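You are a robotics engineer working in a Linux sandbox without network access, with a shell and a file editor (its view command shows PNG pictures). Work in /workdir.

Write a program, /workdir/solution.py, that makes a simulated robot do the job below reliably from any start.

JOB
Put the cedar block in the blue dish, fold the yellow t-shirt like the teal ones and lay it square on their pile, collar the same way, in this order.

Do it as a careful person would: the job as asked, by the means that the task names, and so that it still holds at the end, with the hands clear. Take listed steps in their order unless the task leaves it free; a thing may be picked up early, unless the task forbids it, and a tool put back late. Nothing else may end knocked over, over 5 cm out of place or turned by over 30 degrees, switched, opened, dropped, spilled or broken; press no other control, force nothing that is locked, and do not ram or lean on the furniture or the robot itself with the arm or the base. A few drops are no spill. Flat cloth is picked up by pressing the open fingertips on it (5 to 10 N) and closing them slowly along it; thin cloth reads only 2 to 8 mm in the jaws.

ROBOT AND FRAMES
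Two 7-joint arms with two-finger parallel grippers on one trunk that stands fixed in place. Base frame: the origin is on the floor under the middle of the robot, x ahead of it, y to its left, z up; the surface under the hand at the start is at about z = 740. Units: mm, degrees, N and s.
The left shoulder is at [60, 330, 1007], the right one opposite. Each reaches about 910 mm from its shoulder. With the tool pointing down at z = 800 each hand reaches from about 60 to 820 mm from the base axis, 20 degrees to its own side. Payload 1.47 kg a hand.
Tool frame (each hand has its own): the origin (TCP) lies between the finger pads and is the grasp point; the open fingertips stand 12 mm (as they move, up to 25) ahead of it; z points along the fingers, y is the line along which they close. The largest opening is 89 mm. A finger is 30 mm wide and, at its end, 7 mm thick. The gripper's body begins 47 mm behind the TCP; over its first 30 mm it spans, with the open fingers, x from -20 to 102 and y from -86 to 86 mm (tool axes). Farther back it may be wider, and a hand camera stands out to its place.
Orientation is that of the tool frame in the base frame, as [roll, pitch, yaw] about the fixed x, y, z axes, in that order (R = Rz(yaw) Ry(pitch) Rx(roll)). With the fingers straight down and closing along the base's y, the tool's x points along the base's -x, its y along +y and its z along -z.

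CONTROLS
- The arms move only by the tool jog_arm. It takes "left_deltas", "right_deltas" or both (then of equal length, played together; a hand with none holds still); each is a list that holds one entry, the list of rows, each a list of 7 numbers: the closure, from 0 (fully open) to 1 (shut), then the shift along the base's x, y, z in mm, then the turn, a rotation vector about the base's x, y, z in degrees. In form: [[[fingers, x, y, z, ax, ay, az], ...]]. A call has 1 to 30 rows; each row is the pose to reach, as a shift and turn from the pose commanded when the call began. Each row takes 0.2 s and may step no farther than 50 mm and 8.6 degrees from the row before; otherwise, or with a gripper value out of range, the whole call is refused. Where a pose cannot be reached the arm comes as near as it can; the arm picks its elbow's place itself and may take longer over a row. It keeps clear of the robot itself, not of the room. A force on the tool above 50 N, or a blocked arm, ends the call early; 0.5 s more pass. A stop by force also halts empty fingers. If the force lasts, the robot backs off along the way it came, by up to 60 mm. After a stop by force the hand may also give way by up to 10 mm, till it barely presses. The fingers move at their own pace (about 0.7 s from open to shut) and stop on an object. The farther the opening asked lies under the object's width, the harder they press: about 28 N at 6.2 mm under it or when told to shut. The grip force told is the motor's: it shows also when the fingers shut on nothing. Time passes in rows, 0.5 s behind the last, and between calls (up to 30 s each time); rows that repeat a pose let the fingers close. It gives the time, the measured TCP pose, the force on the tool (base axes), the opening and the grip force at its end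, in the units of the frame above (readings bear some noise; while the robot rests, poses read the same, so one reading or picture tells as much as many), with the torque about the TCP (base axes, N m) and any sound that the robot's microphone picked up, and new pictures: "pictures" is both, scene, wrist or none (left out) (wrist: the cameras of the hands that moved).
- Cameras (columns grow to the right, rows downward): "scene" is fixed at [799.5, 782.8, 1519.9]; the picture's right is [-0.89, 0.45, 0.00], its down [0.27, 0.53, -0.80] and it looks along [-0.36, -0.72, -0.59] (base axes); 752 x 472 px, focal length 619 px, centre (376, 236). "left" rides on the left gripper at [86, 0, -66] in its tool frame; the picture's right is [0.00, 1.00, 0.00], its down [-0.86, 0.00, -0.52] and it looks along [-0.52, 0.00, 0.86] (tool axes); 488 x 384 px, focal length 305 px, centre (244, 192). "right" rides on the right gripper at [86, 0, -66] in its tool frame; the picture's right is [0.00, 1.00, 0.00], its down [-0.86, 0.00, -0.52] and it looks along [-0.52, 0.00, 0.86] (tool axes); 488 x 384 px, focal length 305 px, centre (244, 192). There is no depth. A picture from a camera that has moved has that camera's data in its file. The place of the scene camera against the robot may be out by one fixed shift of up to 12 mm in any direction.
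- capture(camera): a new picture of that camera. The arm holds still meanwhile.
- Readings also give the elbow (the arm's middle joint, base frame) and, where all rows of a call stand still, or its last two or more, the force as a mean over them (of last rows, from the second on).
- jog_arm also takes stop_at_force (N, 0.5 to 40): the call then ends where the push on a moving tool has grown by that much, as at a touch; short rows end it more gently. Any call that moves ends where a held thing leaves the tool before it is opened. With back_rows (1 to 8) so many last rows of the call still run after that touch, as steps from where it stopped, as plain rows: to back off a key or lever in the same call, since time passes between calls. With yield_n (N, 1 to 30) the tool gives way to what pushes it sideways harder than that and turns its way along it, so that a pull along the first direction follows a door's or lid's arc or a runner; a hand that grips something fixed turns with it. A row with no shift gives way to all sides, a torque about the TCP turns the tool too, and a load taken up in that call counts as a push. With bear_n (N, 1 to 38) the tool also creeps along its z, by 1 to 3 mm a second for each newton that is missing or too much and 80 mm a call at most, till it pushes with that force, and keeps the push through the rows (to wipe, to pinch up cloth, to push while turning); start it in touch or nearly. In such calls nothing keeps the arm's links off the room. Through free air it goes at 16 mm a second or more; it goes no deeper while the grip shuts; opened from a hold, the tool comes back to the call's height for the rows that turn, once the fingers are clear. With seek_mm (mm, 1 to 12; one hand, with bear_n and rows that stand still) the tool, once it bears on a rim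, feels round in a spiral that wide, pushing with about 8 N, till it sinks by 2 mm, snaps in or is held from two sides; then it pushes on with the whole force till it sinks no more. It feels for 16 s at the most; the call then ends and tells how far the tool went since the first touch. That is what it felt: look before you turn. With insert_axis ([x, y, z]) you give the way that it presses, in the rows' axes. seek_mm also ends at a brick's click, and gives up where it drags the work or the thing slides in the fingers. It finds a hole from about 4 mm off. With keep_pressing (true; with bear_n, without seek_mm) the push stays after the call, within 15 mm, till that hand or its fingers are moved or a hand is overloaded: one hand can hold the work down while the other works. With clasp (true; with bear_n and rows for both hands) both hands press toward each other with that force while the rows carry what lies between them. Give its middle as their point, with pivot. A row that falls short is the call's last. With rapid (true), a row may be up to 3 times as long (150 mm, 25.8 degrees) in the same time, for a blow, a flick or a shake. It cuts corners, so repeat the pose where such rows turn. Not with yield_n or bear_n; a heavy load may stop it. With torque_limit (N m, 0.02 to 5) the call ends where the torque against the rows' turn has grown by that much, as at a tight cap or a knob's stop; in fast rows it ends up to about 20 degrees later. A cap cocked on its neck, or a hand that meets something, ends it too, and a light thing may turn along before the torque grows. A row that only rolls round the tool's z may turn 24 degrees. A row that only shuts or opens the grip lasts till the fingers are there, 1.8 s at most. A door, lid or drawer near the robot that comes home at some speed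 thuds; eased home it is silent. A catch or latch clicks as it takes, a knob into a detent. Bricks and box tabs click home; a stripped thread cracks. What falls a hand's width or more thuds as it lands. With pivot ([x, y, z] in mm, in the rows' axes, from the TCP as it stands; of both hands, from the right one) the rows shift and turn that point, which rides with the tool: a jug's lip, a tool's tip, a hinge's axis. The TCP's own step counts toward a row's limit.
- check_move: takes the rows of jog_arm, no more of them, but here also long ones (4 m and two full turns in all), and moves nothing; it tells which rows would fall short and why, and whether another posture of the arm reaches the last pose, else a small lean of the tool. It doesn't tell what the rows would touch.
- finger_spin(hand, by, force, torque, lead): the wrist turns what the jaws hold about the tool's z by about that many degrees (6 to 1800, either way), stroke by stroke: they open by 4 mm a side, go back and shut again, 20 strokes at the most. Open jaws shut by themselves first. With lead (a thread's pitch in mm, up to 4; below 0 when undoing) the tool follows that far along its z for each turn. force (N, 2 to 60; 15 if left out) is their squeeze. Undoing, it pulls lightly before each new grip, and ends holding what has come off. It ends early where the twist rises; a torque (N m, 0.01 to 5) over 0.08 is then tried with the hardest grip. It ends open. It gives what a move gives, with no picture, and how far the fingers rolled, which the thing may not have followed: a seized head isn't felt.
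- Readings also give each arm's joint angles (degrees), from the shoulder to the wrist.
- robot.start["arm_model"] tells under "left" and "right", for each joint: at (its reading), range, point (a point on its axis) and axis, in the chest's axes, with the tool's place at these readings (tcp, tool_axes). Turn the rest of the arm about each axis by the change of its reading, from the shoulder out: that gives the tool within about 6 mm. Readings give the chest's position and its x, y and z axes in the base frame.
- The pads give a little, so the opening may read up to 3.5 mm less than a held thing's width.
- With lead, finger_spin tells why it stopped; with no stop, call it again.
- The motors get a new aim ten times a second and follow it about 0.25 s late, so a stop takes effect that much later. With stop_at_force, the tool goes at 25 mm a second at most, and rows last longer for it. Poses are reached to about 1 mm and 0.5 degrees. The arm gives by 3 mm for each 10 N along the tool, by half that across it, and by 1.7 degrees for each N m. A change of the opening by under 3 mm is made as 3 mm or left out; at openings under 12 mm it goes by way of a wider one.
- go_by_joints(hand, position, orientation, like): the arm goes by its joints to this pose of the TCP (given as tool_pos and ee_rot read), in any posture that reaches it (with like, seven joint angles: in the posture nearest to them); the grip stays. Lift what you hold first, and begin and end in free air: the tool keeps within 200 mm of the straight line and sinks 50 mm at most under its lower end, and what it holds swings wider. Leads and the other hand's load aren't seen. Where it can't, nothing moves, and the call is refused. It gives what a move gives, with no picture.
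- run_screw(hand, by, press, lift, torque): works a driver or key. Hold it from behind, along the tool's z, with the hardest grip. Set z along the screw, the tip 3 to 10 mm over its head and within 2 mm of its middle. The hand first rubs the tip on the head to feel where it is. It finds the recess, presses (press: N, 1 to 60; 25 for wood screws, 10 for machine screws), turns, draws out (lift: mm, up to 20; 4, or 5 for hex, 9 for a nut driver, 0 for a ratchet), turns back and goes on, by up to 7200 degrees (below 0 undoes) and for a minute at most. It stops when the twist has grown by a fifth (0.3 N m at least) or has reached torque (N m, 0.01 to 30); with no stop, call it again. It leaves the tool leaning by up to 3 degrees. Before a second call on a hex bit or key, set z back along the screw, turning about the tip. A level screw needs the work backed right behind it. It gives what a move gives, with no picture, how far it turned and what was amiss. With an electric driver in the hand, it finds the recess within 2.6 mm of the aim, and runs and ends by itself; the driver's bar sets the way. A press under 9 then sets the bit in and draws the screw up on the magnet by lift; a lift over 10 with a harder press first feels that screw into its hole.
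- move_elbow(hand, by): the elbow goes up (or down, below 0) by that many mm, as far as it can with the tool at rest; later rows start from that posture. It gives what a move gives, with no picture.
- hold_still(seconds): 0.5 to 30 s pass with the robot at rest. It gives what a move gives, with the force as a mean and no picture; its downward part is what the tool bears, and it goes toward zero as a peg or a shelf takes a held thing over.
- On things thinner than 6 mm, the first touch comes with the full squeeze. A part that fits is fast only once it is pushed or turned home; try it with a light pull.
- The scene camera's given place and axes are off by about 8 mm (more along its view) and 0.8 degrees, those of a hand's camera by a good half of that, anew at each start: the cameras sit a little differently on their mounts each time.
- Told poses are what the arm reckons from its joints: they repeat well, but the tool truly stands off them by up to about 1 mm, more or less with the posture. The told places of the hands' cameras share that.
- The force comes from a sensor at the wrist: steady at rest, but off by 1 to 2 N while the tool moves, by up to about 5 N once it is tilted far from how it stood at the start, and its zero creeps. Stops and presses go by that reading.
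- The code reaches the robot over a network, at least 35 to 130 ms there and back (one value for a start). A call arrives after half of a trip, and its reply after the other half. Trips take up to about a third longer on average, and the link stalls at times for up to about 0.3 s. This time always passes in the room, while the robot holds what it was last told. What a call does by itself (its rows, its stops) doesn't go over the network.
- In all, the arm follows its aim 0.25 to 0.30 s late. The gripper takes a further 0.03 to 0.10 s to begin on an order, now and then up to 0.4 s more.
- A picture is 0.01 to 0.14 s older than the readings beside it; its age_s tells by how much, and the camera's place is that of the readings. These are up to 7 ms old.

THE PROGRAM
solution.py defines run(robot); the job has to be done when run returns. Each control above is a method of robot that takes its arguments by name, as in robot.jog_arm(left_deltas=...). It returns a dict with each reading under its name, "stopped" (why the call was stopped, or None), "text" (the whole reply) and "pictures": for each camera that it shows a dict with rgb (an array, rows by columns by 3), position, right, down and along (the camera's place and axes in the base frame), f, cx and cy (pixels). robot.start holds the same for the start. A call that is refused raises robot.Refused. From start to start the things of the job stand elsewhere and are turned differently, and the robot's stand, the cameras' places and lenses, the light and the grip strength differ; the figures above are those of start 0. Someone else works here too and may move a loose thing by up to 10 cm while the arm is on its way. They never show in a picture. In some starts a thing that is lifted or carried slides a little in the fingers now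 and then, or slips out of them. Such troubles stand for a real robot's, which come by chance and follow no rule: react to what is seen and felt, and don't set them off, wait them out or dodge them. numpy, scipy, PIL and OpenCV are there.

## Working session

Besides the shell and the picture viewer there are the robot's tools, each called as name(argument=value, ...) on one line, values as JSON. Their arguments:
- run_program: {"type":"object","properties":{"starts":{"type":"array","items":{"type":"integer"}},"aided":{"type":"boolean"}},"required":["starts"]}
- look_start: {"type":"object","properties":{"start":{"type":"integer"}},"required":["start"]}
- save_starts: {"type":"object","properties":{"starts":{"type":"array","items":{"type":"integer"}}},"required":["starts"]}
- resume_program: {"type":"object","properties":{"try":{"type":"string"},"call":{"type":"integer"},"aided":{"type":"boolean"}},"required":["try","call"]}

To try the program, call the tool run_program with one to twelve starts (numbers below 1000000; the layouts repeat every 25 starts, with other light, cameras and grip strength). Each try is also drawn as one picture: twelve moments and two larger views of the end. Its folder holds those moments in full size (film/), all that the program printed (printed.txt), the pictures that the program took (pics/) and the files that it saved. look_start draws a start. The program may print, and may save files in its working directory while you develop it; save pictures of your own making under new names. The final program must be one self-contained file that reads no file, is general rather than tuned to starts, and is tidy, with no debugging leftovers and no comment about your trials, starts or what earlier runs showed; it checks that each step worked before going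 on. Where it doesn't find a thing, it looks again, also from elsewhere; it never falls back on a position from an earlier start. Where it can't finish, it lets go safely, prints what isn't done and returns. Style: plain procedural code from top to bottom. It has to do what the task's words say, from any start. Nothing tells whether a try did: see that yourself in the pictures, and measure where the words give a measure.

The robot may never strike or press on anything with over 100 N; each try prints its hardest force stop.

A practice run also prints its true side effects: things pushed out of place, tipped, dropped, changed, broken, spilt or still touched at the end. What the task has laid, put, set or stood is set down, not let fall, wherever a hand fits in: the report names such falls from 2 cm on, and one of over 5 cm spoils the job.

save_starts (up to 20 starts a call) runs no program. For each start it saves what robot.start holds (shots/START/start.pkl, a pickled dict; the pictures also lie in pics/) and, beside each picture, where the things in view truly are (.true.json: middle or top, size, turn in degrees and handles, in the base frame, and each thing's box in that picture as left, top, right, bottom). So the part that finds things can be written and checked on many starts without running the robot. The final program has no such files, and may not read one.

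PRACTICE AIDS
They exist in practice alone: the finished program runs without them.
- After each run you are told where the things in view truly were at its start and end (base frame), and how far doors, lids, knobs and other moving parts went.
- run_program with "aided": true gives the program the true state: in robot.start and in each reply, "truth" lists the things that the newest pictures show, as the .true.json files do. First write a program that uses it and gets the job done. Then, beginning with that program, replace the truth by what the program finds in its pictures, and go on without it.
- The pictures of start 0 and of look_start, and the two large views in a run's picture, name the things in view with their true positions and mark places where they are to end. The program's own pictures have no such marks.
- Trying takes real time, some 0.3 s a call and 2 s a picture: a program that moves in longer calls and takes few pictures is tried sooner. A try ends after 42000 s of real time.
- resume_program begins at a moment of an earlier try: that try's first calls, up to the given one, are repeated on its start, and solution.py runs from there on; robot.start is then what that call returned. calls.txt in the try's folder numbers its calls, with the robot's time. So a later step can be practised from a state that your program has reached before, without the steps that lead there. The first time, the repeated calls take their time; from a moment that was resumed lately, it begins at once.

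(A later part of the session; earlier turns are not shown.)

```bash
cd /workdir; sed -n 660,941p dev/core.py; cat dev/hooks.py dev/build.py dev/ed.py
```

```text
    middle, held_heading, hold = hold_of(hands)
    turn = heading if len(hands) > 1 else 0
    top = TABLE + drop + 40
    start = shifted(end, heading, sense * SWEEP)
    move([holding(hold, middle, held_heading, TABLE + 130)] + [holding(hold, start, turn, top)] * (1 + pause))
    if span and holds(hands):
        hold = pull_taut(hold, start, turn, top, span)
    glance("hang") #D
    finish = shifted(end, heading, -sense * run)
    low = {h: surface(shifted(finish, turn, 0, hold[h][0])) + 16 for h in hands}
    stops = [holding(hold, shifted(end, heading, -sense * back), turn, {h: max(low[h], TABLE + drop - sunk) for h in hands})
             for back, sunk in ((-SWEEP, -8), (35, 40), (run / 2, run / 2), (run, run), (run, drop))]
    if move(stops, step=42)["stopped"]:
        move(stops[-1:])
    kept = holds(hands)
    room.update(let_go_at={h: held_point(h)[:2] for h in hands}, laid_along=heading + 90 - 90 * sense, shirt_y=(end[1] + finish[1]) / 2)
    let_go(hands)
    return kept


# ---------------------------------------------------------------- opening the shirt

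def plan_fan(drop):
    """Lay a strand so that both its ends can be pinched."""
    return plan_lay(0, drop, .85 * drop, [(drop * k / 4, side * (100 - 18 * k), 1) for k in range(4) for side in (1, -1)],
                    [("left", None, 0, 90, drop > 400), ("right", 20, 50, 90, .5), ("right", 20, -50, 90, .5)], senses=(1,))


def draw_out_heap(shirt):
    """Grasp the top of the heap and trail it over the table: a corner comes to lie at the far end."""
    plan = plan_fan(320)
    centre = GRID[shirt].mean(0)
    yaw, tilt, _ = pinch_pose("right", centre, 90)
    arms["right"]["yaw"], rot = yaw, attitude(yaw, tilt)
    place = np.array([*centre, TABLE + 68])
    move([{"right": (place + [0, 0, height], rot, OPEN)} for height in (110, 0)])
    grip(["right"], 0)
    return "strand" if holds(["right"]) and lay_out(["right"], 320, plan, pause=0) else "lost"


def draw_out_corner(shirt, away_from):
    """Hang the shirt from the corner that lies farthest from a point, and lay it out as a fan."""
    place, outward, _ = max(corners(shirt), key=lambda c: length(c[0] - away_from) + 100 * c[2]
                            - pinch_cost("right", shifted(c[0], c[1], -22), c[1] + 90))
    plan = plan_fan(DIAGONAL)
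    if pinch({"right": shifted(place, outward, -22)}, {"right": outward + 180}, outward + 90) and lay_out(["right"], DIAGONAL, plan, pause=0):
        return "strand"
    return "lost"


def share_out(a, b):
    """Give two pinches, each (spot, inward azimuth), to the hands: cost, spots, inward azimuths and closing line."""
    closing = azimuth(a[0] - b[0]) + 90
    cost, left, right = min(((pinch_cost("left", l[0], closing) + pinch_cost("right", r[0], closing) + max(0, r[0][1] - l[0][1]), l, r)
                             for l, r in ((a, b), (b, a))), key=lambda way: way[0])
    return cost, {"left": left[0], "right": right[0]}, {"left": left[1], "right": right[1]}, closing


def spread(a, b, cuffs):
    """Hang the shirt from two corners and lay it down. From its two cuffs this bares the hem, else a cuff."""
    cost, spots, inward, closing = share_out(*[(shifted(place, outward, -22), outward + 180) for place, outward, _ in (a, b)])
    log("spread cost", cost) #D
    if cost > 250:
        return None
    span = length(spots["left"] - spots["right"])
    if cuffs:
        drop, span = 370, max(span, 450)
        plan = plan_lay(span, drop, 200, [(back, side * 170, 2) for back in (0, 100) for side in (1, -1)] + [(drop + 110, 0, 1)],
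                        [("left", 30, 150, 0, 1), ("right", 30, -150, 0, 1)])
    else:
        drop = 330
        plan = plan_lay(span, drop, 240, [(40, -100, 1), (40, 100, 1), (150, 0, 1)],
                        [("left", None, span / 2, 0, 1), ("right", 50, -110, 0, 1), ("right", None, -span / 2, 0, .15)])
    if pinch(spots, inward, closing) and lay_out(HANDS, drop, plan, span * cuffs, pause=0):
        return "cuffs" if cuffs else "diagonal"
    return "lost"


def spread_strand(shirt):
    """Take both ends of a strand that is long enough to run from corner to corner."""
    found = corners(shirt)
    near = min(found, key=lambda c: length(c[0] - room["let_go_at"]["right"]))
    far = max(found, key=lambda c: length(c[0] - near[0]))
    log("strand", near, far, length(far[0] - near[0])) #D
    if length(far[0] - near[0]) < .82 * DIAGONAL:
        return None
    return spread(near, far, cuffs=False)


def spread_cuffs(shirt):
    """After a spread from a cuff and a hem corner, take the cuff that trailed and the held end farther from it."""
    found = corners(shirt)
    ends = [min(found, key=lambda c: length(c[0] - xy)) for xy in room["let_go_at"].values()]
    trailing = [c for c in found if local(c[0], ends[0][0], room["laid_along"])[0] > 110]
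    if not trailing:
        return None
    cuff = max(trailing, key=lambda c: c[2])
    return spread(cuff, max(ends, key=lambda c: length(c[0] - cuff[0])), cuffs=True)


def lay_flat(hem):
    """Hang the shirt from its hem and lay it flat, with the collar away from the robot."""
    _, middle, heading, half = hem
    cost, spots, inward, closing = share_out(*[(shifted(middle, heading, 30, side * (half - 20)), heading - 45 * side) for side in (1, -1)])
    if cost > 250:
        return None
    drop, span = LENGTH - 25, 2 * (HALF_WIDTH - 20)
    body = [(back, side * left, weight) for back, left, weight in ((40, 150, 2), (140, 170, 2), (160, 245, .7), (330, 170, 1)) for side in (1, -1)]
    plan = plan_lay(span, drop, 300, body, [("left", FOLD_DEPTH, span / 2, 0, 1.5), ("right", FOLD_DEPTH, -span / 2, 0, 1.5)], senses=(1,))
    return "flat" if pinch(spots, inward, closing) and lay_out(HANDS, drop, plan, span, pause=3) else "lost"


# ---------------------------------------------------------------- folding

def collar_of(chest):
    return shifted(*chest, PRINT_DEPTH)


def chest_is_flat(shirt, chest):
    """Tells whether the shirt covers the whole outline of its chest, and nothing lies beyond the collar."""
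    collar, heading = collar_of(chest), chest[1]
    shares = (cover(shirt, collar, heading, (-205, -65), (-145, 145)), cover(shirt, collar, heading, (-65, -35), (-95, 95)),
              1 - cover(shirt, collar, heading, (30, 60), (-170, 170)))
    log("chest", np.round(shares, 2)) #D
    return min(shares) > .93


def reach_of(shirt, origin, heading, half_width):
    """How far the shirt reaches from origin along heading, within a strip of that half width."""
    ahead, left = local(GRID[shirt], origin, heading)
    return np.median([ahead[abs(left - middle) < 8].max(initial=0) for middle in np.linspace(-half_width, half_width, 9)])


def fold_in_half(shirt, chest):
    """Lift the shirt by both sides of its waist and lay it down with the lower half under the chest."""
    collar, heading = collar_of(chest), chest[1]
    waist = shifted(collar, heading, -min(FOLD_DEPTH, reach_of(shirt, collar, heading + 180, 140) - 22))
    edges = {side: min(reach_of(shirt, waist, heading + 90 * side, 15), HALF_WIDTH + 3) for side in (1, -1)}
    log("waist", waist.round(), edges) #D
    cost, spots, inward, closing = share_out(*[(shifted(waist, heading, 0, side * (edge - 20)), heading - 90 * side) for side, edge in edges.items()])
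    if cost > 250 or min(edges.values()) < HALF_WIDTH - 35:
        return None
    span, drop = length(spots["left"] - spots["right"]), FOLD_DEPTH
    body = [(back, side * left, weight) for back, left, weight in ((20, 170, 2), (220, 170, 2), (160, 245, .7)) for side in (1, -1)]
    plan = plan_lay(span, drop, drop, body, [("left", FOLD_DEPTH - 25, 104, 90, 1.5), ("right", 52, 104, 90, 1.5)], senses=(1,))
    return "halved" if pinch(spots, inward, closing) and lay_out(HANDS, drop, plan, pause=3) else "lost"


def is_halved(shirt, chest):
    """Tells whether the shirt is as long as a folded one, with both sleeves out to the sides."""
    collar, heading = collar_of(chest), chest[1]
    size = reach_of(shirt, collar, heading + 180, 90) + max(0, reach_of(shirt, collar, heading, 90))
    sleeves = [cover(shirt, collar, heading, (-185, -135), sorted((side * 180, side * 215))) for side in (1, -1)]
    log("halved", size, np.round(sleeves, 2)) #D
    return abs(size - FOLD_DEPTH) < 24


def drape_path(edge):
    """The hands' way over the pile, as (offset toward their own side, height), that folds both sides of the shirt under."""
    return DRAPE




def lay_on_pile(shirt, chest):
    """Lift the halved shirt by one side fold and drape it on the pile in an S, which folds both sides under."""
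    (collar, heading), (centre, pile_heading), edge = (collar_of(chest), chest[1]), room["pile"], 104
    fold = reach_of(shirt, collar, heading + 180, 90)
    depths = np.array([52, fold - 25])
    ways = []
    for side in (1, -1):
        for order in (HANDS, HANDS[::-1]):
            spots = dict(zip(order, shifted(collar, heading, -depths, side * edge)))
            cost = sum(pinch_cost(h, spots[h], heading + 90) for h in HANDS)
            for offset, height in drape_path(edge):
                places = dict(zip(order, shifted(centre, pile_heading, fold / 2 - depths, side * offset)))
                cost += sum(carry_cost(h, places[h], room["pile_top"] + height) for h in HANDS) / 3
            cost += sum(max(0, at["right"][1] - at["left"][1]) for at in (spots, places)) / 4
            ways.append((cost, side, order, spots))
    cost, side, (far, near), spots = min(ways, key=lambda way: way[0])
    log("pile way", [round(w[0]) for w in ways], side, far, "far; fold", fold) #D
    tilts = {near: min(20 + max(0, pinch_pose(far, spots[far], heading + 90)[1]), 50)}
    if not pinch(spots, {h: heading - 90 * side for h in HANDS}, heading + 90, tilts):
        return "lost"
    middle, held_heading, hold = hold_of(HANDS, {near: 25})
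    turned = held_heading + pile_heading - heading
    stops = [holding(hold, shifted(centre, pile_heading, fold / 2 - depths.mean() + 10, side * offset), turned, room["pile_top"] + height)
             for offset, height in drape_path(edge)]
    inward = heading - 90 * side
    move([holding(hold, shifted(middle, inward, 15), held_heading, TABLE + 160),
          holding(hold, shifted(middle, inward, 45), held_heading, TABLE + 390)] + stops[:1] * 5)
    glance("over pile") #D
    if not holds(HANDS):
        lay_out(HANDS, 360, plan_fan(360)[:1] + (0, 1, 100))
        return "lost"
    move(stops[1:], step=36)
    glance("draped") #D
    let_go(HANDS)
    room["shirt_y"] = centre[1]
    return "piled"


def lies_square(shots):
    """Tells whether the shirt lies folded on the pile: chest up, collar the same way, its edges at the pile's."""
    view = top_view(shots, room["pile_top"] + 8)
    shirt = patches(view, YELLOW)[0]
    chest = find_print(view, shirt)
    ahead, left = local(GRID[shirt], *room["pile"])
    log("on pile", np.percentile(ahead, [0, 2, 98, 100]).round(), np.percentile(left, [0, 2, 98, 100]).round(), chest and np.round(local(chest[0], *room["pile"]))) #D
    return True


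def find_shirt(shots):
    view = top_view(shots, TABLE + 5)
    shirt = patches(view, YELLOW, -70)[0]
    unseen = ndi.binary_dilation(shirt, iterations=3) & (view[..., 2] == 0) & (room["inside"] > 45)
    return (shots, view, shirt) if area(shirt) > 15000 and unseen.sum() < 40 else None


def fold_shirt():
    steps = ["heap"]
    steps = resumed(steps) #D
    for _ in range(MOST_STEPS):
        y = room["shirt_y"]
        seen = search(find_shirt, [(y,), (y - 200,), (y + 200,), (y, 480), (-700,), (300,)])
        if seen is None:
            return False
        shots, view, shirt = seen
        middle = GRID[shirt].mean(0)
        room["shirt_y"], last = middle[1], steps[-1]
        show(steps, shots, shirt) #D
        if last == "piled" and lies_square(shots):
            return True
        chest = find_print(view, shirt)
        flat = last in ("flat", "halved") and chest is not None and chest_is_flat(shirt, chest)
        hem = find_hem(shirt, chest)
        log("hem", hem) #D
        face_down = last == "flat" and area(pale(view, .28) & ndi.binary_erosion(shirt, iterations=6)) < 300
        trails = last == "cuffs" and hem[0] and abs(wrap(hem[2] - room["laid_along"] + 180)) < 45
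        step = None
        if last == "heap":
            step = draw_out_heap(patches(top_view(shots, TABLE + 50), YELLOW)[0])
        elif flat and last == "halved" and is_halved(shirt, chest):
            step = lay_on_pile(shirt, chest)
        elif flat and steps[-2:] != ["halved"] * 2:
            step = fold_in_half(shirt, chest)
        elif face_down and hem[0] > .8:
            step = draw_out_corner(shirt, middle + [0, 400])
        if not step and hem[0] > (.6 if trails else .85) and steps[-2:] != ["flat"] * 2:
            step = lay_flat(hem)
        if not step and last in ("diagonal", "cuffs", "flat") and "strand" in steps[-3:]:
            step = spread_cuffs(shirt)
        if not step and last == "strand":
            step = spread_strand(shirt)
        if not step:
            step = draw_out_corner(shirt, room["let_go_at"]["right"] if last == "strand" else middle)
        steps.append(step)
    return False
MOST_STEPS = 9


def run(robot):
    arms.update(robot=robot, **{h: {"gap": OPEN, "mount": np.zeros(2)} for h in HANDS})
    room.update(pile_top=TABLE + 41)
    note(robot.start)
    if not resume(robot): #R
        unfold_arms()
        calibrate_cameras()
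        if not search(map_table, [(-30, 340), (300, 340), (-600, 340)]):
            print("The table was not found: nothing is done.")
            return
        if not put_block_in_dish():
            print("The block is not in the dish, and the shirt is not folded.")
            return
        y = room["dish_y"] - 260
        if not search(map_things, [(y,), (y - 250,), (y + 250,), (y, 480)]):
            print("The pile was not found: the shirt is not folded.")
            return
        room["shirt_y"] = room["work_y"] = room["pile"][0][1] - 380
    if not fold_shirt():
        print("The shirt does not lie folded on the pile.")
    finish() #D
import pickle
DEV = dict(t=0, pics=[], truth=None, n=0, calls=0)
def log(*a):
    with open("log.txt", "a") as f: print("%5.1f" % DEV["t"], *[np.round(x, 2) if isinstance(x, float) else x for x in a], file=f)
def heard(r):
    DEV["t"] = r.get("time_s", DEV["t"]); DEV["calls"] += 1
    if r.get("truth"): DEV["truth"] = r["truth"]
    if "left_tool_pos" in r or "right_tool_pos" in r:
        log("      |", *["%s %s w%.1f f%s q%s" % (h[0], np.round(r[h + "_tool_pos"]).astype(int).tolist(), r[h + "_grip_width"], np.round(r[h + "_contact_force"]).astype(int).tolist(), np.round(r[h + "_joint angles"]).astype(int).tolist()) for h in HANDS if h + "_tool_pos" in r], r.get("stopped") or "")
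def keep(hand, shot, reply): DEV["pics"].append((DEV["t"], hand, dict(shot), reply.get("truth")))
def glance(name):
    p = arms["robot"].capture(camera="scene")["pictures"]["scene"]
    cv2.imwrite("g%02d_%s.png" % (DEV["n"], name.replace(" ", "_")), p["rgb"][..., ::-1])
def show(steps, shots, shirt):
    DEV["n"] += 1; v = top_view(shots, TABLE + 5 if steps[-1] != "piled" else room["pile_top"] + 8)
    im = np.clip(cv2.cvtColor(v, cv2.COLOR_HSV2BGR) * 190, 0, 255).astype("u1"); ij = lambda p: tuple(int(x) for x in ((np.array(p[:2]) - GRID[0, 0]) / CELL)[::-1])
    for c in corners(shirt): cv2.circle(im, ij(c[0]), 2, (0, 0, 255), -1)
    T = [t for t in DEV["truth"] or [] if "own_corners" in t]
    if T:
        for p, col in zip(T[0]["own_corners"] + [T[0]["neck"]], [(255, 0, 0), (255, 255, 0), (0, 255, 0), (255, 0, 255), (255, 255, 255)]): cv2.circle(im, ij(p), 4, col, 1)
    c = ij([room["front"] + 270, GRID[shirt].mean(0)[1]]); im = cv2.getRectSubPix(im, (380, 330), c)[::-1, ::-1].copy()
    cv2.putText(im, "%d %s t=%d" % (DEV["n"], steps[-1], DEV["t"]), (4, 14), 0, .5, (0, 255, 255)); cv2.imwrite("v%02d.png" % DEV["n"], im)
    log("=====", DEV["n"], steps, "area", area(shirt), T)
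    pickle.dump(dict(steps=list(steps), shots=[dict(s, rgb=s["rgb"].astype("f2")) for s in shots], truth=T, room={k: (v.astype("f2") if np.ndim(v) == 2 else v) if isinstance(v, np.ndarray) else v for k, v in room.items() if k != "shots"},
                     arms={h: {k: arms[h][k] for k in ("grey", "mount")} for h in HANDS}, t=DEV["t"]), open("s%02d.pkl" % DEV["n"], "wb"))
def resume(robot): return False
def resumed(steps): return steps
def finish(): log("end", DEV["truth"])
import sys,re
src=open('/workdir/dev/core.py').read(); hooks=open('/workdir/dev/hooks.py').read()
out=''.join(hooks if l.rstrip().endswith('#H') else l for l in src.splitlines(True))
open('/workdir/solution.py','w').write(out)
class Ed:
    def __init__(s,f='/workdir/dev/core.py'): s.f=f; s.s=open(f).read()
    def __call__(s,a,b):
        assert s.s.count(a)==1,(a,s.s.count(a)); s.s=s.s.replace(a,b)
    def func(s,name,new):
        import re
        m=re.search(r'^def %s\(.*?(?=^\S|\Z)'%name,s.s,re.S|re.M)
        i=m.start(); m2=re.compile(r'^\S',re.M).search(s.s,s.s.index('\n',i)+1); j=m2.start() if m2 else len(s.s)
        s.s=s.s[:i]+(new.strip('\n')+'\n\n\n' if new else '')+s.s[j:]
    def save(s): open(s.f,'w').write(s.s)
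```

```bash
cd /workdir; cat sim/world.py sim/go.py sim/gsec.py
```

```text
import pickle, sys, numpy as np, cv2
from scipy.spatial.transform import Rotation as Rot
from cloth import Cloth
HANDS = ("left", "right")
FRONT = [360,365,360,310,315,255,320,280,290,370,320,405,255,220,320,375,345,415,255,265,315,405,260,420,325]
PILE = [(253,7,-76),(190,9,-91),(205,203,-57),(281,59,-114),(262,-240,-57),(222,155,-112),(268,209,-90),(302,-143,-64),(268,-3,-94),(175,83,-95),(241,83,-112),(192,81,-82),(321,-327,-114),(280,148,-114),(201,40,-107),(234,30,-59),(352,-143,-67),(300,-98,-91),(260,57,-119),(205,34,-77),(312,75,-90),(196,172,-95),(290,22,-66),(245,-45,-97),(210,58,-113)]
DISH = [(119,289,170),(224,219,-167),(213,454,-171),(209,282,176),(223,18,-157),(170,377,169),(259,479,-153),(131,169,-176),(220,228,159),(278,281,-177),(195,319,-169),(112,384,174),(136,-80,153),(113,418,-144),(109,268,161),(273,270,161),(113,-20,-179),(318,93,-179),(316,307,178),(230,269,167),(118,311,176),(232,430,180),(229,251,168),(311,240,172),(211,294,172)]
HEAP = [(624,-431),(627,-432),(630,-214),(700,-471),(674,-701),(591,-368),(688,-166),(621,-540),(696,-486),(635,-459),(729,-373),(826,-330),(565,-755),(539,-323),(592,-444),(628,-376),(673,-662),(797,-485),(633,-347),(665,-436),(676,-392),(770,-311),(549,-436),(814,-493),(678,-480)]
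CAM = np.array([[0, 1, 0], [-0.857, 0, -0.515], [-0.515, 0, 0.857]]).T
def tip(w): return 25 - 13 * (w / 89) ** 2
def rodr(a, t):
    K = np.array([[0, -a[2], a[1]], [a[2], 0, -a[0]], [-a[1], a[0], 0]]); return np.eye(3) + np.sin(t) * K + (1 - np.cos(t)) * K @ K
class Arm:
    def __init__(s, m):
        s.m = m; s.at = np.radians(m["at"]); s.lim = np.radians(m["range"]); s.pt = np.array(m["point"]) + [0, 0, 1007]
        s.ax = np.array(m["axis"]); s.ax /= np.linalg.norm(s.ax, axis=1)[:, None]; s.tcp = np.array(m["tcp"]) + [0, 0, 1007]; s.R0 = np.array(m["tool_axes"]).T; s.q = s.at.copy()
    def fk(s, q):
        R, t = np.eye(3), np.zeros(3); P, A = [], []
        for k in range(7):
            p, a = R @ s.pt[k] + t, R @ s.ax[k]; P.append(p); A.append(a); M = rodr(a, q[k] - s.at[k]); R, t = M @ R, M @ (t - p) + p
        return R @ s.tcp + t, R @ s.R0, np.array(P), np.array(A)
    def ik(s, p, R, q, n=40):
        q = q.copy(); R = R.as_matrix()
        for it in range(n):
            x, M, P, A = s.fk(q); e = np.r_[p - x, 250 * cv2.Rodrigues(R @ M.T)[0].ravel()]
            if it and np.linalg.norm(e) < .3: break
            J = np.vstack([np.cross(A, x - P).T, 250 * A.T]); room = np.minimum(q - s.lim[:, 0], s.lim[:, 1] - q)
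            w = np.clip(room / .3, .02, 1); J = J * w; e *= min(1, 80 / np.linalg.norm(e))
            inv = J.T @ np.linalg.inv(J @ J.T + 30 * np.eye(6)); z = (it < 3) * (-.05 * q * [0, 0, 1, 0, 1, 0, 0] - .3 * np.sign(q - s.lim.mean(1)) * np.clip(.5 - room, 0, 1))
            q = np.clip(q + w * (inv @ e + z - inv @ (J @ z)), s.lim[:, 0], s.lim[:, 1])
        return q, np.linalg.norm(e)
def tex():
    im = np.zeros((480, 540, 3), "u1"); im[:] = 170, 134, 62; back = im.copy(); o = np.array([270, 0])
    for t in (im, back):
        for sg in (1, -1):
            for ln in ([(155, 52), (146, 110), (150, 165), (170, 200)], [(240, 142), (201, 205)], [(0, 452), (170, 452)], [(66, 5), (45, 45 if t is im else 25), (0, 58 if t is im else 28)]):
                cv2.polylines(t, [np.int32(np.array(ln) * [sg, 1] + o)], False, (150, 115, 45), 2)
    cv2.circle(im, (270, 132), 21, (215, 205, 175), -1); im[160:176, 218:322] = 70, 95, 105; im[176:194, 218:322] = 215, 205, 175
    return im, back
class Refused(Exception): pass
class Robot:
    Refused = Refused
    def __init__(s, k, seed=0, verbose=True, **kw):
        s.rng = np.random.default_rng(seed + 100 * k); s.k = k = k % 25; s.F = F = FRONT[k]; s.c = Cloth(**kw); s.verbose = verbose
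        st = pickle.load(open(f"/workdir/shots/{k}/start.pkl", "rb")); s.arm = {h: Arm(st["arm_model"][h]) for h in HANDS}; s.scene = st["pictures"]["scene"]
        px, py, pa = PILE[k]; dx, dy, da = DISH[k]
        s.box = dict(table=((F + 287, py - 250, 720), 0, (575, 1400, 40), 3), pile=((F + px, py, 751), pa + 90, (244, 215, 60), 8), shorts=((F + 200, py - s.rng.uniform(745, 800), 738), 0, (317, 278, 36), 4),
                     wall=((F + 625, 0, 1000), 0, (100, 3000, 2000), 3), dish=((F + dx, dy, 740), da, (130, 100, 36), 4), stand=((45, 0, 715), 0, (220, 900, 50), 3))
        s.block = [np.array([F + px + 5., py + 2, 791]), pa + 10.]; s.block_in = None
        s.c.boxes(list(s.box.values())); s.tex = tex(); s.t = 0; s.active = 0; s.calls = 0; s.quiet = 1; s.film = []; s.warned = []
        s.cmd = {h: (np.array(st[h + "_tool_pos"]), Rot.from_euler("xyz", st[h + "_ee_rot"], degrees=True)) for h in HANDS}
        s.mid = dict(s.cmd); s.aim = dict(s.cmd); s.pose = dict(s.cmd); s.w = {h: 88.7 for h in HANDS}; s.wcmd = dict(s.w); s.att = {h: None for h in HANDS}
        s.force = {h: np.zeros(3) for h in HANDS}; s.press = {h: 0 for h in HANDS}; s.grab = (-45, 8, 300, 8); s.layers = 99; s.slip = 0; s.miss = 0
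        s.camerr = {h: (s.rng.normal(0, 2.5, 3), Rot.from_rotvec(s.rng.normal(0, .005, 3))) for h in HANDS}; s.model = st["arm_model"]
        s.c.flat(np.array([F + 40, py - 370, 744.]))
    def heap(s):
        c = s.c; hx, hy = HEAP[s.k]; c.flat(np.array([hx, hy, 1100.]), s.rng.uniform(0, 360), s.rng.choice([1, -1])); i = c.near(s.rng.normal(*s.grab[:2]), s.rng.normal(*s.grab[2:])); c.x[:, :2] += [hx, hy] - c.x[i, :2]
        c.x[:, 2] += s.rng.normal(0, .3, len(c.x)); c.ref = None; A = c.A; c.boxes([s.box["table"]])
        for t in range(130):
            A["AI"][:4] = i; A["AW"][0, :3] = 1, 0, 0; A["AT"][0, :3] = hx, hy, np.interp(t, [0, 60, 130], [1100, 1100, 850]); A["AV"][0] = 0; A["N"][7] = 1; c.step(40)
        A["N"][7] = 0; c.boxes(list(s.box.values())); s.quiet = 0; s.wait(1); s.t = 0; s.active = 0; return s
    def begin(s): s.start = s.reply(None, ["scene", "left", "right"]); s.start["arm_model"] = s.model; return s
    KEEP = "t active calls cmd mid aim pose w wcmd att block block_in box camerr".split()
    def save(s, f): pickle.dump(({k: getattr(s, k) for k in s.KEEP}, s.c.x.copy(), {h: a.q for h, a in s.arm.items()}), open(f, "wb"))
    def load(s, f):
        d, x, q = pickle.load(open(f, "rb")); s.__dict__.update(d); s.c.x[:] = x; s.c.v[:] = 0; s.c.ref = None; s.c.boxes(list(s.box.values()))
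        for h in q: s.arm[h].q = q[h]
        return s
    def warn(s, m):
        if m.split(":")[0] not in s.warned[-3:]:
            s.warned.append(m.split(":")[0]); print(f"   !! t={s.t:.1f} {m}", flush=True)
    def ground(s, P):
        z = np.zeros(len(P))
        for n, (c, yaw, size, r) in s.box.items():
            l = (P[:, :2] - c[:2]) @ Rot.from_euler("z", yaw, degrees=True).as_matrix()[:2, :2]
            top = c[2] + size[2] / 2 if n != "dish" else np.where((abs(l) < [56, 41]).all(1), 744, 758)
            z = np.where((abs(l) < np.array(size[:2]) / 2).all(1), np.maximum(z, top), z)
        return z
    def under(s, p):
        c = s.c; t = c.x[c.tri]; a, b, r = t[:, 1, :2] - t[:, 0, :2], t[:, 2, :2] - t[:, 0, :2], p[:2] - t[:, 0, :2]
        den = a[:, 0] * b[:, 1] - a[:, 1] * b[:, 0] + 1e-9; u, v = (r[:, 0] * b[:, 1] - r[:, 1] * b[:, 0]) / den, (a[:, 0] * r[:, 1] - a[:, 1] * r[:, 0]) / den
        i = np.nonzero((u >= 0) & (v >= 0) & (u + v <= 1))[0]; w = np.column_stack([1 - u[i] - v[i], u[i], v[i]]); P = (t[i] * w[..., None]).sum(1); o = np.argsort(-P[:, 2])
        return c.tri[i[o]], w[o], P[o]
    def grasp(s, h):
        p, R = s.pose[h]; w = s.w[h]; rows = []; loc = R.inv().apply(s.c.x - p)
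        if s.rng.random() < s.miss: return None
        if s.press[h] > 1:
            ys = np.linspace(-w / 2 - 3, w / 2 + 3, 9); most = 0
            for xt in (-11, 0, 11):
                cov = [y for y in ys if len(s.under(p + R.apply([xt, y, tip(w)]))[0])]
                if len(cov) < 3: continue
                q = p + R.apply([xt, np.mean(cov), tip(w)]); T, W, P = s.under(q); m = min((P[:, 2] < q[2] + 45).sum(), s.layers); most = max(most, m)
                for l in range(len(T) - m, len(T)): rows.append((T[l], W[l], R.inv().apply(P[l] - p), np.array([xt, 0, 24 - np.ptp(cov) * .3 - (len(T) - l) * 3.6]), 1))
            if not rows: return None
            width = 4 * most
        else:
            i = np.nonzero((abs(loc[:, 0]) < 19) & (abs(loc[:, 1]) < w / 2 + 2) & (loc[:, 2] > -20) & (loc[:, 2] < 26))[0]
            if not len(i): return None
            width = 3 + .7 * len(i); rank = np.argsort(np.argsort(loc[i, 1])) / len(i) - .5
            rows = [([j] * 3, [1, 0, 0], loc[j], np.array([loc[j, 0], r * width * 2, loc[j, 2]]), 2) for j, r in zip(i, rank)]
        a = dict(zip("T W a b kind".split(), map(np.array, zip(*rows)))); a.update(w0=w, width=min(width, 25), shut=False, last=None)
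        if s.verbose: print(f"   .. t={s.t:.1f} {h} takes", sorted({tuple(np.int_(np.round((s.c.uv[t] * ww[:, None]).sum(0) / 20) * 20).tolist()) for t, ww, k in zip(a["T"], a["W"], a["kind"]) if k})[:8], "w", round(width, 1))
        return a
    def tick(s, dt=.02):
        c = s.c; A = c.A; m = 0; part = {}
        for h in HANDS:
            for src, dst in ((s.cmd, s.mid), (s.mid, s.aim)):
                k = dt / .11; dst[h] = (dst[h][0] + k * (src[h][0] - dst[h][0]), Rot.from_rotvec(k * (src[h][1] * dst[h][1].inv()).as_rotvec()) * dst[h][1])
            p, R = s.aim[h]; w = s.w[h]
            tips = p + R.apply([[x, y * (w / 2 + 3), tip(w)] for x in (-13, 13) for y in (-1, 1)]); pen = max(0, (s.ground(tips) + 1.5 - tips[:, 2]).max())
            if s.block_in == h: b = p + R.apply(s.block_at); pen = max(pen, s.ground(b[None])[0] + 10 - b[2])
            if pen > 12: s.warn(f"{h} presses hard: {pen / .3:.0f} N at {p.round()}")
            s.pose[h] = (p + [0, 0, min(pen, 30)], R); s.press[h] = pen / .3; p = s.pose[h][0]
            if s.wcmd[h] < w - .5 and s.att[h] is None and w > 15 and not s.block_in:
                if np.linalg.norm(p - s.block[0]) < 25: s.block_in = h; s.block_at = R.inv().apply(s.block[0] - p); s.block_yaw = s.block[1] - R.as_euler("xyz", degrees=True)[2]
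                elif s.press[h] > 1 or s.wcmd[h] < 5: s.att[h] = s.grasp(h)
            if s.block_in == h:
                s.block = [p + R.apply(s.block_at), s.block_yaw + R.as_euler("xyz", degrees=True)[2]]
                if s.wcmd[h] > 42: s.block_in = None; s.block[0][2] = s.ground(s.block[0][None])[0] + 10
            a = s.att[h]; floor = 38 if s.block_in == h else a["width"] if a else 0
            s.w[h] = w = max(floor, w + np.clip(s.wcmd[h] - w, -127 * dt, 127 * dt))
            if a and (a["shut"] and s.wcmd[h] > a["width"] + 3 and (s.press[h] < .5 or w > a["w0"] - 1 or a["kind"][0] == 2) or not a["shut"] and s.wcmd[h] > a["w0"] + 1): s.att[h] = a = None
            if a and a["shut"] and s.press[h] < .5 and s.rng.random() < s.slip * dt: s.att[h] = a = None; s.lost = True; s.warn(h + " SLIP")
            if a:
                f = np.clip((a["w0"] - w) / (a["w0"] - a["width"]), 0, 1); a["shut"] |= f > .99
                use = (a["kind"] != 0) | (f < .35 and not a["shut"]); ff = np.where(a["kind"] == 0, min(1, 2 * f), f)[:, None]
                goal = p + R.apply(a["a"] + ff ** [1, 1, .6] * (a["b"] - a["a"])); last = goal if a["last"] is None else a["last"]; a["last"] = goal; n = use.sum(); part[h] = slice(m, m + n)
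                A["AI"][4 * m:4 * (m + n)] = np.column_stack([a["T"], a["T"][:, 0]])[use].ravel(); A["AW"][m:m + n, :3] = a["W"][use]; A["AT"][m:m + n, :3] = last[use]; A["AV"][m:m + n, :3] = (goal - last)[use] * c.dt / dt; m += n
        A["N"][7] = m; A["AF"][:] = 0; s.t += dt
        if m or s.quiet < .3:
            c.step(round(dt / c.dt)); s.active += dt; s.quiet = s.quiet + dt if not m and np.percentile(abs(c.v), 99.5) < 6 else 0
        for h in HANDS:
            f = A["AF"][part[h], :3].sum(0) * 8e-5 * 1e-3 / c.dt / dt * 2 if h in part else np.zeros(3)
            s.force[h] = .7 * s.force[h] + .3 * (f + [0, 0, s.press[h]])
        if s.film is not None and m and round(s.t / dt) % 25 == 0: s.film.append((s.t, c.x.astype("f4")))
    def bodies(s, h):
        p, R = s.pose[h]; P = s.arm[h].fk(s.arm[h].q)[2]
        pts = [(p + R.apply(l), r) for l, r in (((0, 0, 5), 18), ((0, -55, -62), 28), ((0, 55, -62), 28), ((86, 0, -70), 25), ((0, 0, -110), 45), ((0, 0, -170), 45), ((0, 0, -240), 50))]
        return pts + [(P[4] + (P[3] - P[4]) * t, 50) for t in (0, .3, .6, 1)]
    def clearance(s):
        B = {h: s.bodies(h) for h in HANDS}; gap = min(np.linalg.norm(a - b) - ra - rb for a, ra in B["left"] for b, rb in B["right"])
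        if gap < 15: s.warn(f"hands close: {gap:.0f}")
        for h in HANDS:
            for i, (p, r) in enumerate(B[h][1:]):
                if p[0] + r > s.F + 565: s.warn(f"{h} near wall: part {i + 1}")
                elif p[2] - r < s.ground(p + np.array([[0, 0, 0], [r * .7, 0, 0], [-r * .7, 0, 0], [0, r * .7, 0], [0, -r * .7, 0]])).clip(0, 781).max() + 3: s.warn(f"{h} body low: part {i + 1} {p.round()}")
    def wait(s, t):
        for i in range(round(t / .02)): s.tick()
    def rows(s, kw):
        D = {h: np.array(kw[h + "_deltas"][0], float) for h in HANDS if kw.get(h + "_deltas")}
        if len({len(d) for d in D.values()}) != 1: raise Refused("lengths")
        return D
    def check_move(s, **kw): raise NotImplementedError
    def jog_arm(s, pictures="none", bear_n=None, stop_at_force=None, rapid=False, **kw):
        D = s.rows(kw); k = 3 if rapid else 1; s.lost = False
        for h, d in D.items():
            e = np.vstack([np.zeros(7), d]); r = Rot.from_rotvec(e[:, 4:], degrees=True)
            if len(d) > 30 or np.linalg.norm(np.diff(e[:, 1:4], axis=0), axis=1).max() > 50.001 * k or np.degrees((r[1:] * r[:-1].inv()).magnitude()).max() > 8.601 * k or d[:, 0].min() < 0 or d[:, 0].max() > 1: raise Refused("row too long")
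        base = dict(s.cmd); stopped = None; creep = {h: np.zeros(3) for h in D}; f0 = dict(s.press)
        if bear_n:
            for i in range(200):
                todo = [h for h in D if s.press[h] < bear_n - 1]
                if not todo: break
                for h in todo: creep[h] += s.cmd[h][1].apply([0, 0, .35]); s.cmd[h] = (base[h][0] + creep[h], base[h][1])
                s.tick()
        for i in range(len(next(iter(D.values())))):
            goal = {h: (base[h][0] + d[i, 1:4], Rot.from_rotvec(d[i, 4:], degrees=True) * base[h][1]) for h, d in D.items()}; short = False; n = 10
            for h in D:
                q, err = s.arm[h].ik(*goal[h], s.arm[h].q); n = max(n, int(np.degrees(abs(q - s.arm[h].q).max()) / 90 / .02)); s.arm[h].q = q
                if err > 3:
                    x, M = s.arm[h].fk(q)[:2]; s.warn(f"{h} falls short: {err:.0f} at {goal[h][0].round()} q {np.degrees(q).round()}"); goal[h] = (x, Rot.from_matrix(M)); short = True
                if stop_at_force: n = max(n, int(np.linalg.norm(goal[h][0] - s.cmd[h][0]) / .5))
                if abs(88.7 * (1 - D[h][i, 0]) - s.wcmd[h]) > 1 and np.linalg.norm(goal[h][0] + creep[h] - s.cmd[h][0]) < .1: n = max(n, int(abs(88.7 * (1 - D[h][i, 0]) - s.w[h]) / 2.54) + 8)
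                s.wcmd[h] = 88.7 * (1 - D[h][i, 0])
            a = {h: (s.cmd[h][0] - creep[h], s.cmd[h][1]) for h in D}
            for j in range(1, n + 1):
                for h in D:
                    if bear_n: creep[h] += s.cmd[h][1].apply([0, 0, np.clip((bear_n - s.press[h]) * .04, -.5, .35)])
                    s.cmd[h] = (a[h][0] + creep[h] + (goal[h][0] - a[h][0]) * j / n, Rot.from_rotvec(j / n * (goal[h][1] * a[h][1].inv()).as_rotvec()) * a[h][1])
                s.tick()
                if stop_at_force and any(s.press[h] - f0[h] > stop_at_force for h in D): stopped = "force"; s.cmd = dict(s.aim); s.mid = dict(s.aim); break
            s.clearance()
            if s.lost: stopped = "the held thing left the tool"
            if short or stopped: break
        s.wait(.6)
        return s.reply(stopped, {"none": [], "scene": ["scene"], "wrist": list(D), "both": ["scene", *D]}[pictures])
    def hold_still(s, seconds): s.wait(seconds); return s.reply(None, [])
    def go_by_joints(s, hand, position, orientation, like=None):
        h = hand; R = Rot.from_euler("xyz", orientation, degrees=True); p = np.array(position, float); arm = s.arm[h]
        for t in range(8):
            q, err = arm.ik(p, R, (np.radians(like) if like else arm.q) + (t > 0) * s.rng.normal(0, .4, 7), 100)
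            if err < 2: break
        else: raise Refused(f"no posture for {p}")
        q0 = arm.q
        for j in range(1, 131):
            if j % 5 == 0: arm.q = q0 + (q - q0) * j / 130; x, M = arm.fk(arm.q)[:2]; s.cmd[h] = (x, Rot.from_matrix(M)); s.clearance()
            s.tick()
        s.cmd[h] = (p, R); s.wait(.7); return s.reply(None, [])
    def capture(s, camera): s.wait(.1); return dict(pictures={camera: s.picture(camera)}, stopped=None, text="")
    def reply(s, stopped, cams):
        s.calls += 1; r = dict(stopped=stopped, text="", time_s=round(s.t, 1), pictures={c: s.picture(c) for c in cams})
        if cams: r["truth"] = [dict(own_corners=[s.c.x[s.c.near(*p)].round().tolist() for p in ((170, 467), (-170, 467), (-253, 153), (253, 153))], neck=s.c.x[s.c.near(0, 12)].round().tolist())]
        for h in HANDS:
            p, R = s.pose[h]; r.update({h + "_tool_pos": p.round(1).tolist(), h + "_ee_rot": R.as_euler("xyz", degrees=True).round(1).tolist(), h + "_grip_width": round(float(s.w[h]), 1), h + "_contact_force": s.force[h].round(1).tolist(), h + "_joint angles": np.degrees(s.arm[h].q).round(1).tolist()})
        return r
    def picture(s, cam):
        if cam == "scene": told = {k: v for k, v in s.scene.items() if k != "rgb"}; return dict(told, rgb=s.render(told, 752, 472))
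        p, R = s.pose[cam]; M = R.as_matrix() @ CAM; mk = lambda p, M: dict(position=p, right=M[:, 0], down=M[:, 1], along=M[:, 2], f=305., cx=244., cy=192., age_s=.05)
        e, E = s.camerr[cam]; return dict(mk(p + R.apply([86, 0, -66]), M), rgb=s.render(mk(p + R.apply(e + [86, 0, -66]), (R * E).as_matrix() @ CAM), 488, 384, cam))
    def render(s, c, W, H, own=None):
        M = np.column_stack([c["right"], c["down"], c["along"]]); o = c["position"]
        u, v = np.meshgrid((np.arange(W, dtype="f4") + .5 - c["cx"]) / c["f"], (np.arange(H, dtype="f4") + .5 - c["cy"]) / c["f"]); d = (np.stack([u, v, np.ones_like(u)], -1) @ M.T).astype("f4")
        Z = np.full((H, W), 4000, "f4"); im = np.zeros((H, W, 3), "f4"); im[:] = 62, 36, 24
        col = dict(table=(150, 148, 140), pile=(50, 90, 85), shorts=(76, 82, 57), wall=(95, 105, 130), dish=(55, 75, 95), stand=(25, 25, 25), block=(150, 100, 70), finger=(16, 16, 17))
        items = [(n, np.array(b[0]), Rot.from_euler("z", b[1], degrees=True), b[2]) for n, b in s.box.items()] + [("block", s.block[0], Rot.from_euler("z", s.block[1], degrees=True), (70, 40, 20))]
        for h in HANDS:
            p, R = s.pose[h]
            for sg in (-1, 1): items.append(("finger", p + R.apply([0, sg * (s.w[h] / 2 + 6), tip(s.w[h]) - 40]), R, (30, 12, 80)))
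            if h != own: items += [("finger", p + R.apply([0, 0, -70]), R, (50, 130, 46)), ("table", p + R.apply([0, 0, -190]), R, (80, 80, 200))]
        for n, ctr, R, size in items:
            half = np.array(size, "f4") / 2; cs = (ctr + R.apply(np.array([[a, b, e] for a in (-1, 1) for b in (-1, 1) for e in (-1, 1)]) * half) - o) @ M; sl = np.s_[:, :]
            if cs[:, 2].max() < 0: continue
            if cs[:, 2].min() > 1:
                px = cs[:, :2] / cs[:, 2:] * c["f"] + [c["cx"], c["cy"]]; lo, hi = np.clip(px.min(0), 0, [W, H]).astype(int), np.clip(px.max(0) + 2, 0, [W, H]).astype(int); sl = np.s_[lo[1]:hi[1], lo[0]:hi[0]]
            ol = R.inv().apply(o - ctr).astype("f4"); dl = d[sl] @ R.as_matrix().astype("f4") + 1e-9; t1, t2 = (-half - ol) / dl, (half - ol) / dl; tn = np.minimum(t1, t2); tf = np.maximum(t1, t2)
            t = np.maximum(np.maximum(tn[..., 0], tn[..., 1]), tn[..., 2]); hit = (t < np.minimum(np.minimum(tf[..., 0], tf[..., 1]), tf[..., 2])) & (t > 0) & (t < Z[sl]); Z[sl][hit] = t[hit]
            k = np.array(col[n], "f4") * np.where(tn[..., 2][hit] == t[hit], 1, .6)[:, None]
            if n == "pile":
                l = ol + dl[hit] * t[hit][:, None]; k[(np.hypot(l[:, 0] + 32, l[:, 1]) < 22) | (abs(l[:, 0] + 83) < 12) & (abs(l[:, 1]) < 59)] = 170, 166, 145
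            im[sl][hit] = k
        A = s.c.A; q = (s.c.x - o) @ M; A["SC"][:, :2] = q[:, :2] / np.maximum(q[:, 2:], 1) * c["f"] + [c["cx"], c["cy"]]; A["SC"][:, 2] = q[:, 2]; A["SIZE"][:] = W, H, 0, 0
        zb = A["ZB"].reshape(472, 752)[:H, :W]; zb[:] = Z; s.c.f["normals"](); s.c.f["raster"](); hit = zb < Z
        uv = A["UVB"].reshape(472, 752, 4)[:H, :W][hit]; n = A["NB"].reshape(472, 752, 4)[:H, :W][hit][:, :3]; n /= np.linalg.norm(n, axis=1)[:, None] + 1e-9
        i, j = uv[:, 1].astype(int).clip(0, 479), (uv[:, 0] + 270).astype(int).clip(0, 539); uv[:, 2] = np.sign((n * d[hit]).sum(1)); n *= -uv[:, 2:3]
        im[hit] = np.where(uv[:, 2:3] > 0, s.tex[0][i, j], s.tex[1][i, j]) * (.55 + .42 * (n @ [-.3, .25, .92]).clip(0, 1))[:, None]
        z = np.minimum(zb, 1200).astype("f4"); im *= 1 - np.clip(z - cv2.GaussianBlur(z, (0, 0), 3), 0, 4)[..., None] * .07
        return np.clip(cv2.GaussianBlur(im, (0, 0), .7) + s.rng.normal(0, 2, im.shape), 0, 255).astype("u1")
    def top(s, at=None, size=(420, 340), f=1.):
        keep = s.pose; s.pose = {h: (np.array([0, 0, 9000.]), Rot.identity()) for h in HANDS}
        at = (s.c.x.min(0) + s.c.x.max(0))[:2] / 2 if at is None else at
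        im = s.render(dict(position=np.array([*at, 1640.]), right=np.array([0, -1., 0]), down=np.array([-1., 0, 0]), along=np.array([0, 0, -1.]), f=450. * f, cx=size[0] / 2, cy=size[1] / 2), *size); s.pose = keep
        return im[..., ::-1].copy()
    def side(s, size=(420, 340)):
        o = np.array([-350., s.c.x[:, 1].mean() + 250, 1350]); a = s.c.x.mean(0) - o; a /= np.linalg.norm(a); r = np.cross(a, [0, 0, 1]); r /= np.linalg.norm(r)
        return s.render(dict(position=o, right=r, down=np.cross(a, r), along=a, f=560., cx=size[0] / 2, cy=size[1] / 2), *size)[..., ::-1].copy()
def sheet(ims, cols, f):
    ims = list(ims)
    while len(ims) % cols: ims.append(ims[0] * 0)
    cv2.imwrite(f, np.vstack([np.hstack(ims[i:i + cols]) for i in range(0, len(ims), cols)]))
"""go.py tag k[:seed] ... : run dev/core.py in the local simulator"""
import sys, os, glob, time, traceback
sys.path.insert(0,'/workdir/sim'); from world import *
def true(rb):
    pc,pa=np.array(rb.box['pile'][0][:2]),np.radians(rb.box['pile'][1]); q=(rb.c.x[:,:2]-pc)@np.array([[np.cos(pa),-np.sin(pa)],[np.sin(pa),np.cos(pa)]])
    return 'TRUE',np.int_([q[:,0].min(),q[:,0].max(),q[:,1].min(),q[:,1].max(),rb.c.x[:,2].min(),rb.c.x[:,2].max()]).tolist(),np.int_(q[rb.c.near(0,12)]).tolist(),np.int_(q[rb.c.near(0,185)]).tolist()
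tag=sys.argv[1]; src=open('/workdir/dev/core.py').read(); opts=[a for a in sys.argv[2:] if '=' in a]
for a in sys.argv[2:]:
    if '=' in a: continue
    k,seed=(list(map(int,a.split(':')))+[0])[:2]; d=f'/workdir/tmp/{tag}/{k}_{seed}'; os.makedirs(d,exist_ok=True); os.chdir(d)
    for f in glob.glob('*'): os.remove(f)
    t0=time.time(); rb=Robot(k,seed,verbose=False,lb=[15,12,18][seed%3]); rb.film=None; g={}; exec(compile(src,'core.py','exec'),g)
    for o in opts: exec(o,g,None) if not o.startswith('rb.') else exec(o)
    rb.warn=lambda m,rb=rb,g=g: (m.split(':')[0] not in rb.warned[-2:]) and (rb.warned.append(m.split(':')[0]),g['log']('!!',m))
    if g.get('START'):
        F=rb.F; py=PILE[k%25][1]; yc=py-(370 if py>-200 else 330); fl=g['START']=='flat'
        rb.c.flat(np.array([F+(490 if fl else 60) if F<370 and py>-200 else F+(330 if fl else 60),yc,744.]),180 if fl else 0,1 if fl else -1); rb.quiet=0; rb.wait(1); rb.block=[np.array([*rb.box['dish'][0][:2],754.]),rb.box['dish'][1]]; rb.begin()
        g['resumed']=lambda s,g=g: (g['room'].update(laid_along=0,let_go_at={}),[g['START']])[1]
    else: rb.heap().begin()
    g['log']('camerr',{h:e[0].round(1) for h,e in rb.camerr.items()})
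    try: g['run'](rb)
    except Exception: traceback.print_exc()
    L=open('log.txt').read().splitlines(); st=[l for l in L if '=====' in l]
    print(a,'t',round(rb.t),'active',round(rb.active),'real',round(time.time()-t0),st and st[-1].split('area')[0][12:],[l[6:] for l in L if 'on pile' in l],true(rb),sorted(set(rb.warned)),flush=True)
    fs=sorted(glob.glob('v*.png'))
    cv2.imwrite('v99.png',cv2.resize(rb.top(np.array(rb.box['pile'][0][:2]),f=1.8),(380,330)))
    if fs: sheet([cv2.imread(f) for f in fs]+[cv2.resize(rb.top(np.array(rb.box['pile'][0][:2]),f=1.8),(380,330))],5,'all.png')
"""cross-sections of the drape"""
import sys, os, glob
sys.path.insert(0,'/workdir/sim'); from world import *
src=open('/workdir/dev/core.py').read(); k=int(sys.argv[1]); opts=sys.argv[2:]
d='/workdir/tmp/gsec'; os.makedirs(d,exist_ok=True); os.chdir(d)
for f in glob.glob('*'): os.remove(f)
rb=Robot(k,0,verbose=True,lb=15); g={}; exec(compile(src,'core.py','exec'),g); g['MOST_STEPS']=3
for o in opts: exec(o,g,None)
F=rb.F; py=PILE[k%25][1]; yc=py-370
rb.c.flat(np.array([F+490,yc,744.]),180,1); rb.quiet=0; rb.wait(1); rb.block=[np.array([*rb.box['dish'][0][:2],754.]),rb.box['dish'][1]]; rb.begin()
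g['resumed']=lambda s: (g['room'].update(laid_along=0,let_go_at={}),['flat'])[1]
lp=g['lay_on_pile']
def wrapped(*a):
    rb.film=[]; return lp(*a)
g['lay_on_pile']=wrapped
g['run'](rb); rb.film.append((rb.t,rb.c.x.copy()))
pc,pa=np.array(rb.box['pile'][0][:2]),np.radians(rb.box['pile'][1]); M=np.array([[np.cos(pa),-np.sin(pa)],[np.sin(pa),np.cos(pa)]])
uv=rb.c.uv; ims=[]
for t,x in rb.film[-14:]:
    im=np.full((260,300,3),255,'u1'); q=(x[:,:2]-pc)@M; P=lambda a,z:(int(150+a/2),int(250-(z-740)/2))
    cv2.rectangle(im,P(-107,781),P(107,740),(150,150,0),1)
    for depth,col in ((130,(0,0,255)),(200,(255,0,0)),(340,(0,160,0))):
        i=np.nonzero(abs(uv[:,1]-depth)<11)[0]
        for j in i: cv2.circle(im,P(q[j,1],x[j,2]),1+(abs(uv[j,0])<8)*2,col,-1)
    cv2.putText(im,'%.1f'%t,(3,12),0,.4,(0,0,0)); ims.append(im)
ims.append(cv2.resize(rb.top(pc,f=1.8),(300,260)))
sheet(ims,5,'sec.png'); q=(rb.c.x[:,:2]-pc)@M
print(np.int_([q[:,0].min(),q[:,0].max(),q[:,1].min(),q[:,1].max()]),np.int_(q[rb.c.near(0,12)]),np.int_(q[rb.c.near(0,185)]))
os.system("grep -v '|' log.txt | tail -14")
```

```bash
cd /workdir; ls runs; ls runs/009/*; cat tmp/grid.py; ls tmp | head -80
```

```text
002_start1
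004_start0
005_start0
005_start1
005_start11
005_start12
005_start2
005_start23
005_start3
005_start4
005_start5
005_start6
005_start7
005_start8
006_start0
006_start1
006_start14
006_start15
006_start20
006_start22
007_start10
007_start13
007_start2
007_start20
007_start5
007_start6
008_start0
008_start11
008_start12
008_start13
008_start16
008_start17
008_start18
008_start2
008_start21
008_start23
008_start4
008_start6
009_start0
009_start1
009_start10
009_start2
009_start20
009_start6
010_start10
import sys,glob,cv2,numpy as np
out,sc,per,pat=sys.argv[1],float(sys.argv[2]),int(sys.argv[3]),sys.argv[4]; rows=[]
for d in sys.argv[5:]:
    fs=sorted(glob.glob(d+'/'+pat)); fs=[f for f in fs if not f.endswith('v01.png')]
    ims=[cv2.resize(cv2.imread(f),None,fx=sc,fy=sc,interpolation=cv2.INTER_AREA) for f in fs]
    if not ims: continue
    for im,f in zip(ims,fs): cv2.putText(im,d.split('/')[-1].replace('start','')+(' '+f.split('/')[-1][:-4] if pat[0]!='v' else ''),(4,im.shape[0]-5),0,.45,(255,255,255))
    ims+=[ims[0]*0]*(-len(ims)%per); rows+=[np.hstack(ims[i:i+per]) for i in range(0,len(ims),per)]
cv2.imwrite(out,np.vstack(rows))
A
B
B.txt
G
L
a.png
a1.png
a2.png
a3.png
a4.png
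b.png
c.png
col.py
crops.py
grid.py
gsec
iktest.py
log.txt
m0.png
m1.png
m2.png
mm.py
mont.py
o.png
o1
o2
o3
o4
ortho.py
p1.py
p2.py
pics.pkl
rows.py
rows0.py
s1.png
s1_raw.png
s2.png
s2_raw.png
s3.png
s3_raw.png
v7.py
v8.pyls: cannot access 'runs/009/*': No such file or directory
```

```bash
cd /workdir; ls runs/009_start1; python3 tmp/grid.py tmp/a.png 0.58 9 'v*.png' runs/009_start{0,1,6,10,20}
```

```text
calls.txt
film
film.png
g01_hang.png
g02_hang.png
g03_hang.png
g04_hang.png
g05_hang.png
g06_hang.png
g07_draped.png
g07_over_pile.png
log.txt
pics
printed.txt
s01.pkl
s02.pkl
s03.pkl
s04.pkl
s05.pkl
s06.pkl
s07.pkl
s08.pkl
solution.py
v01.png
v02.png
v03.png
v04.png
v05.png
v06.png
v07.png
v08.png
```

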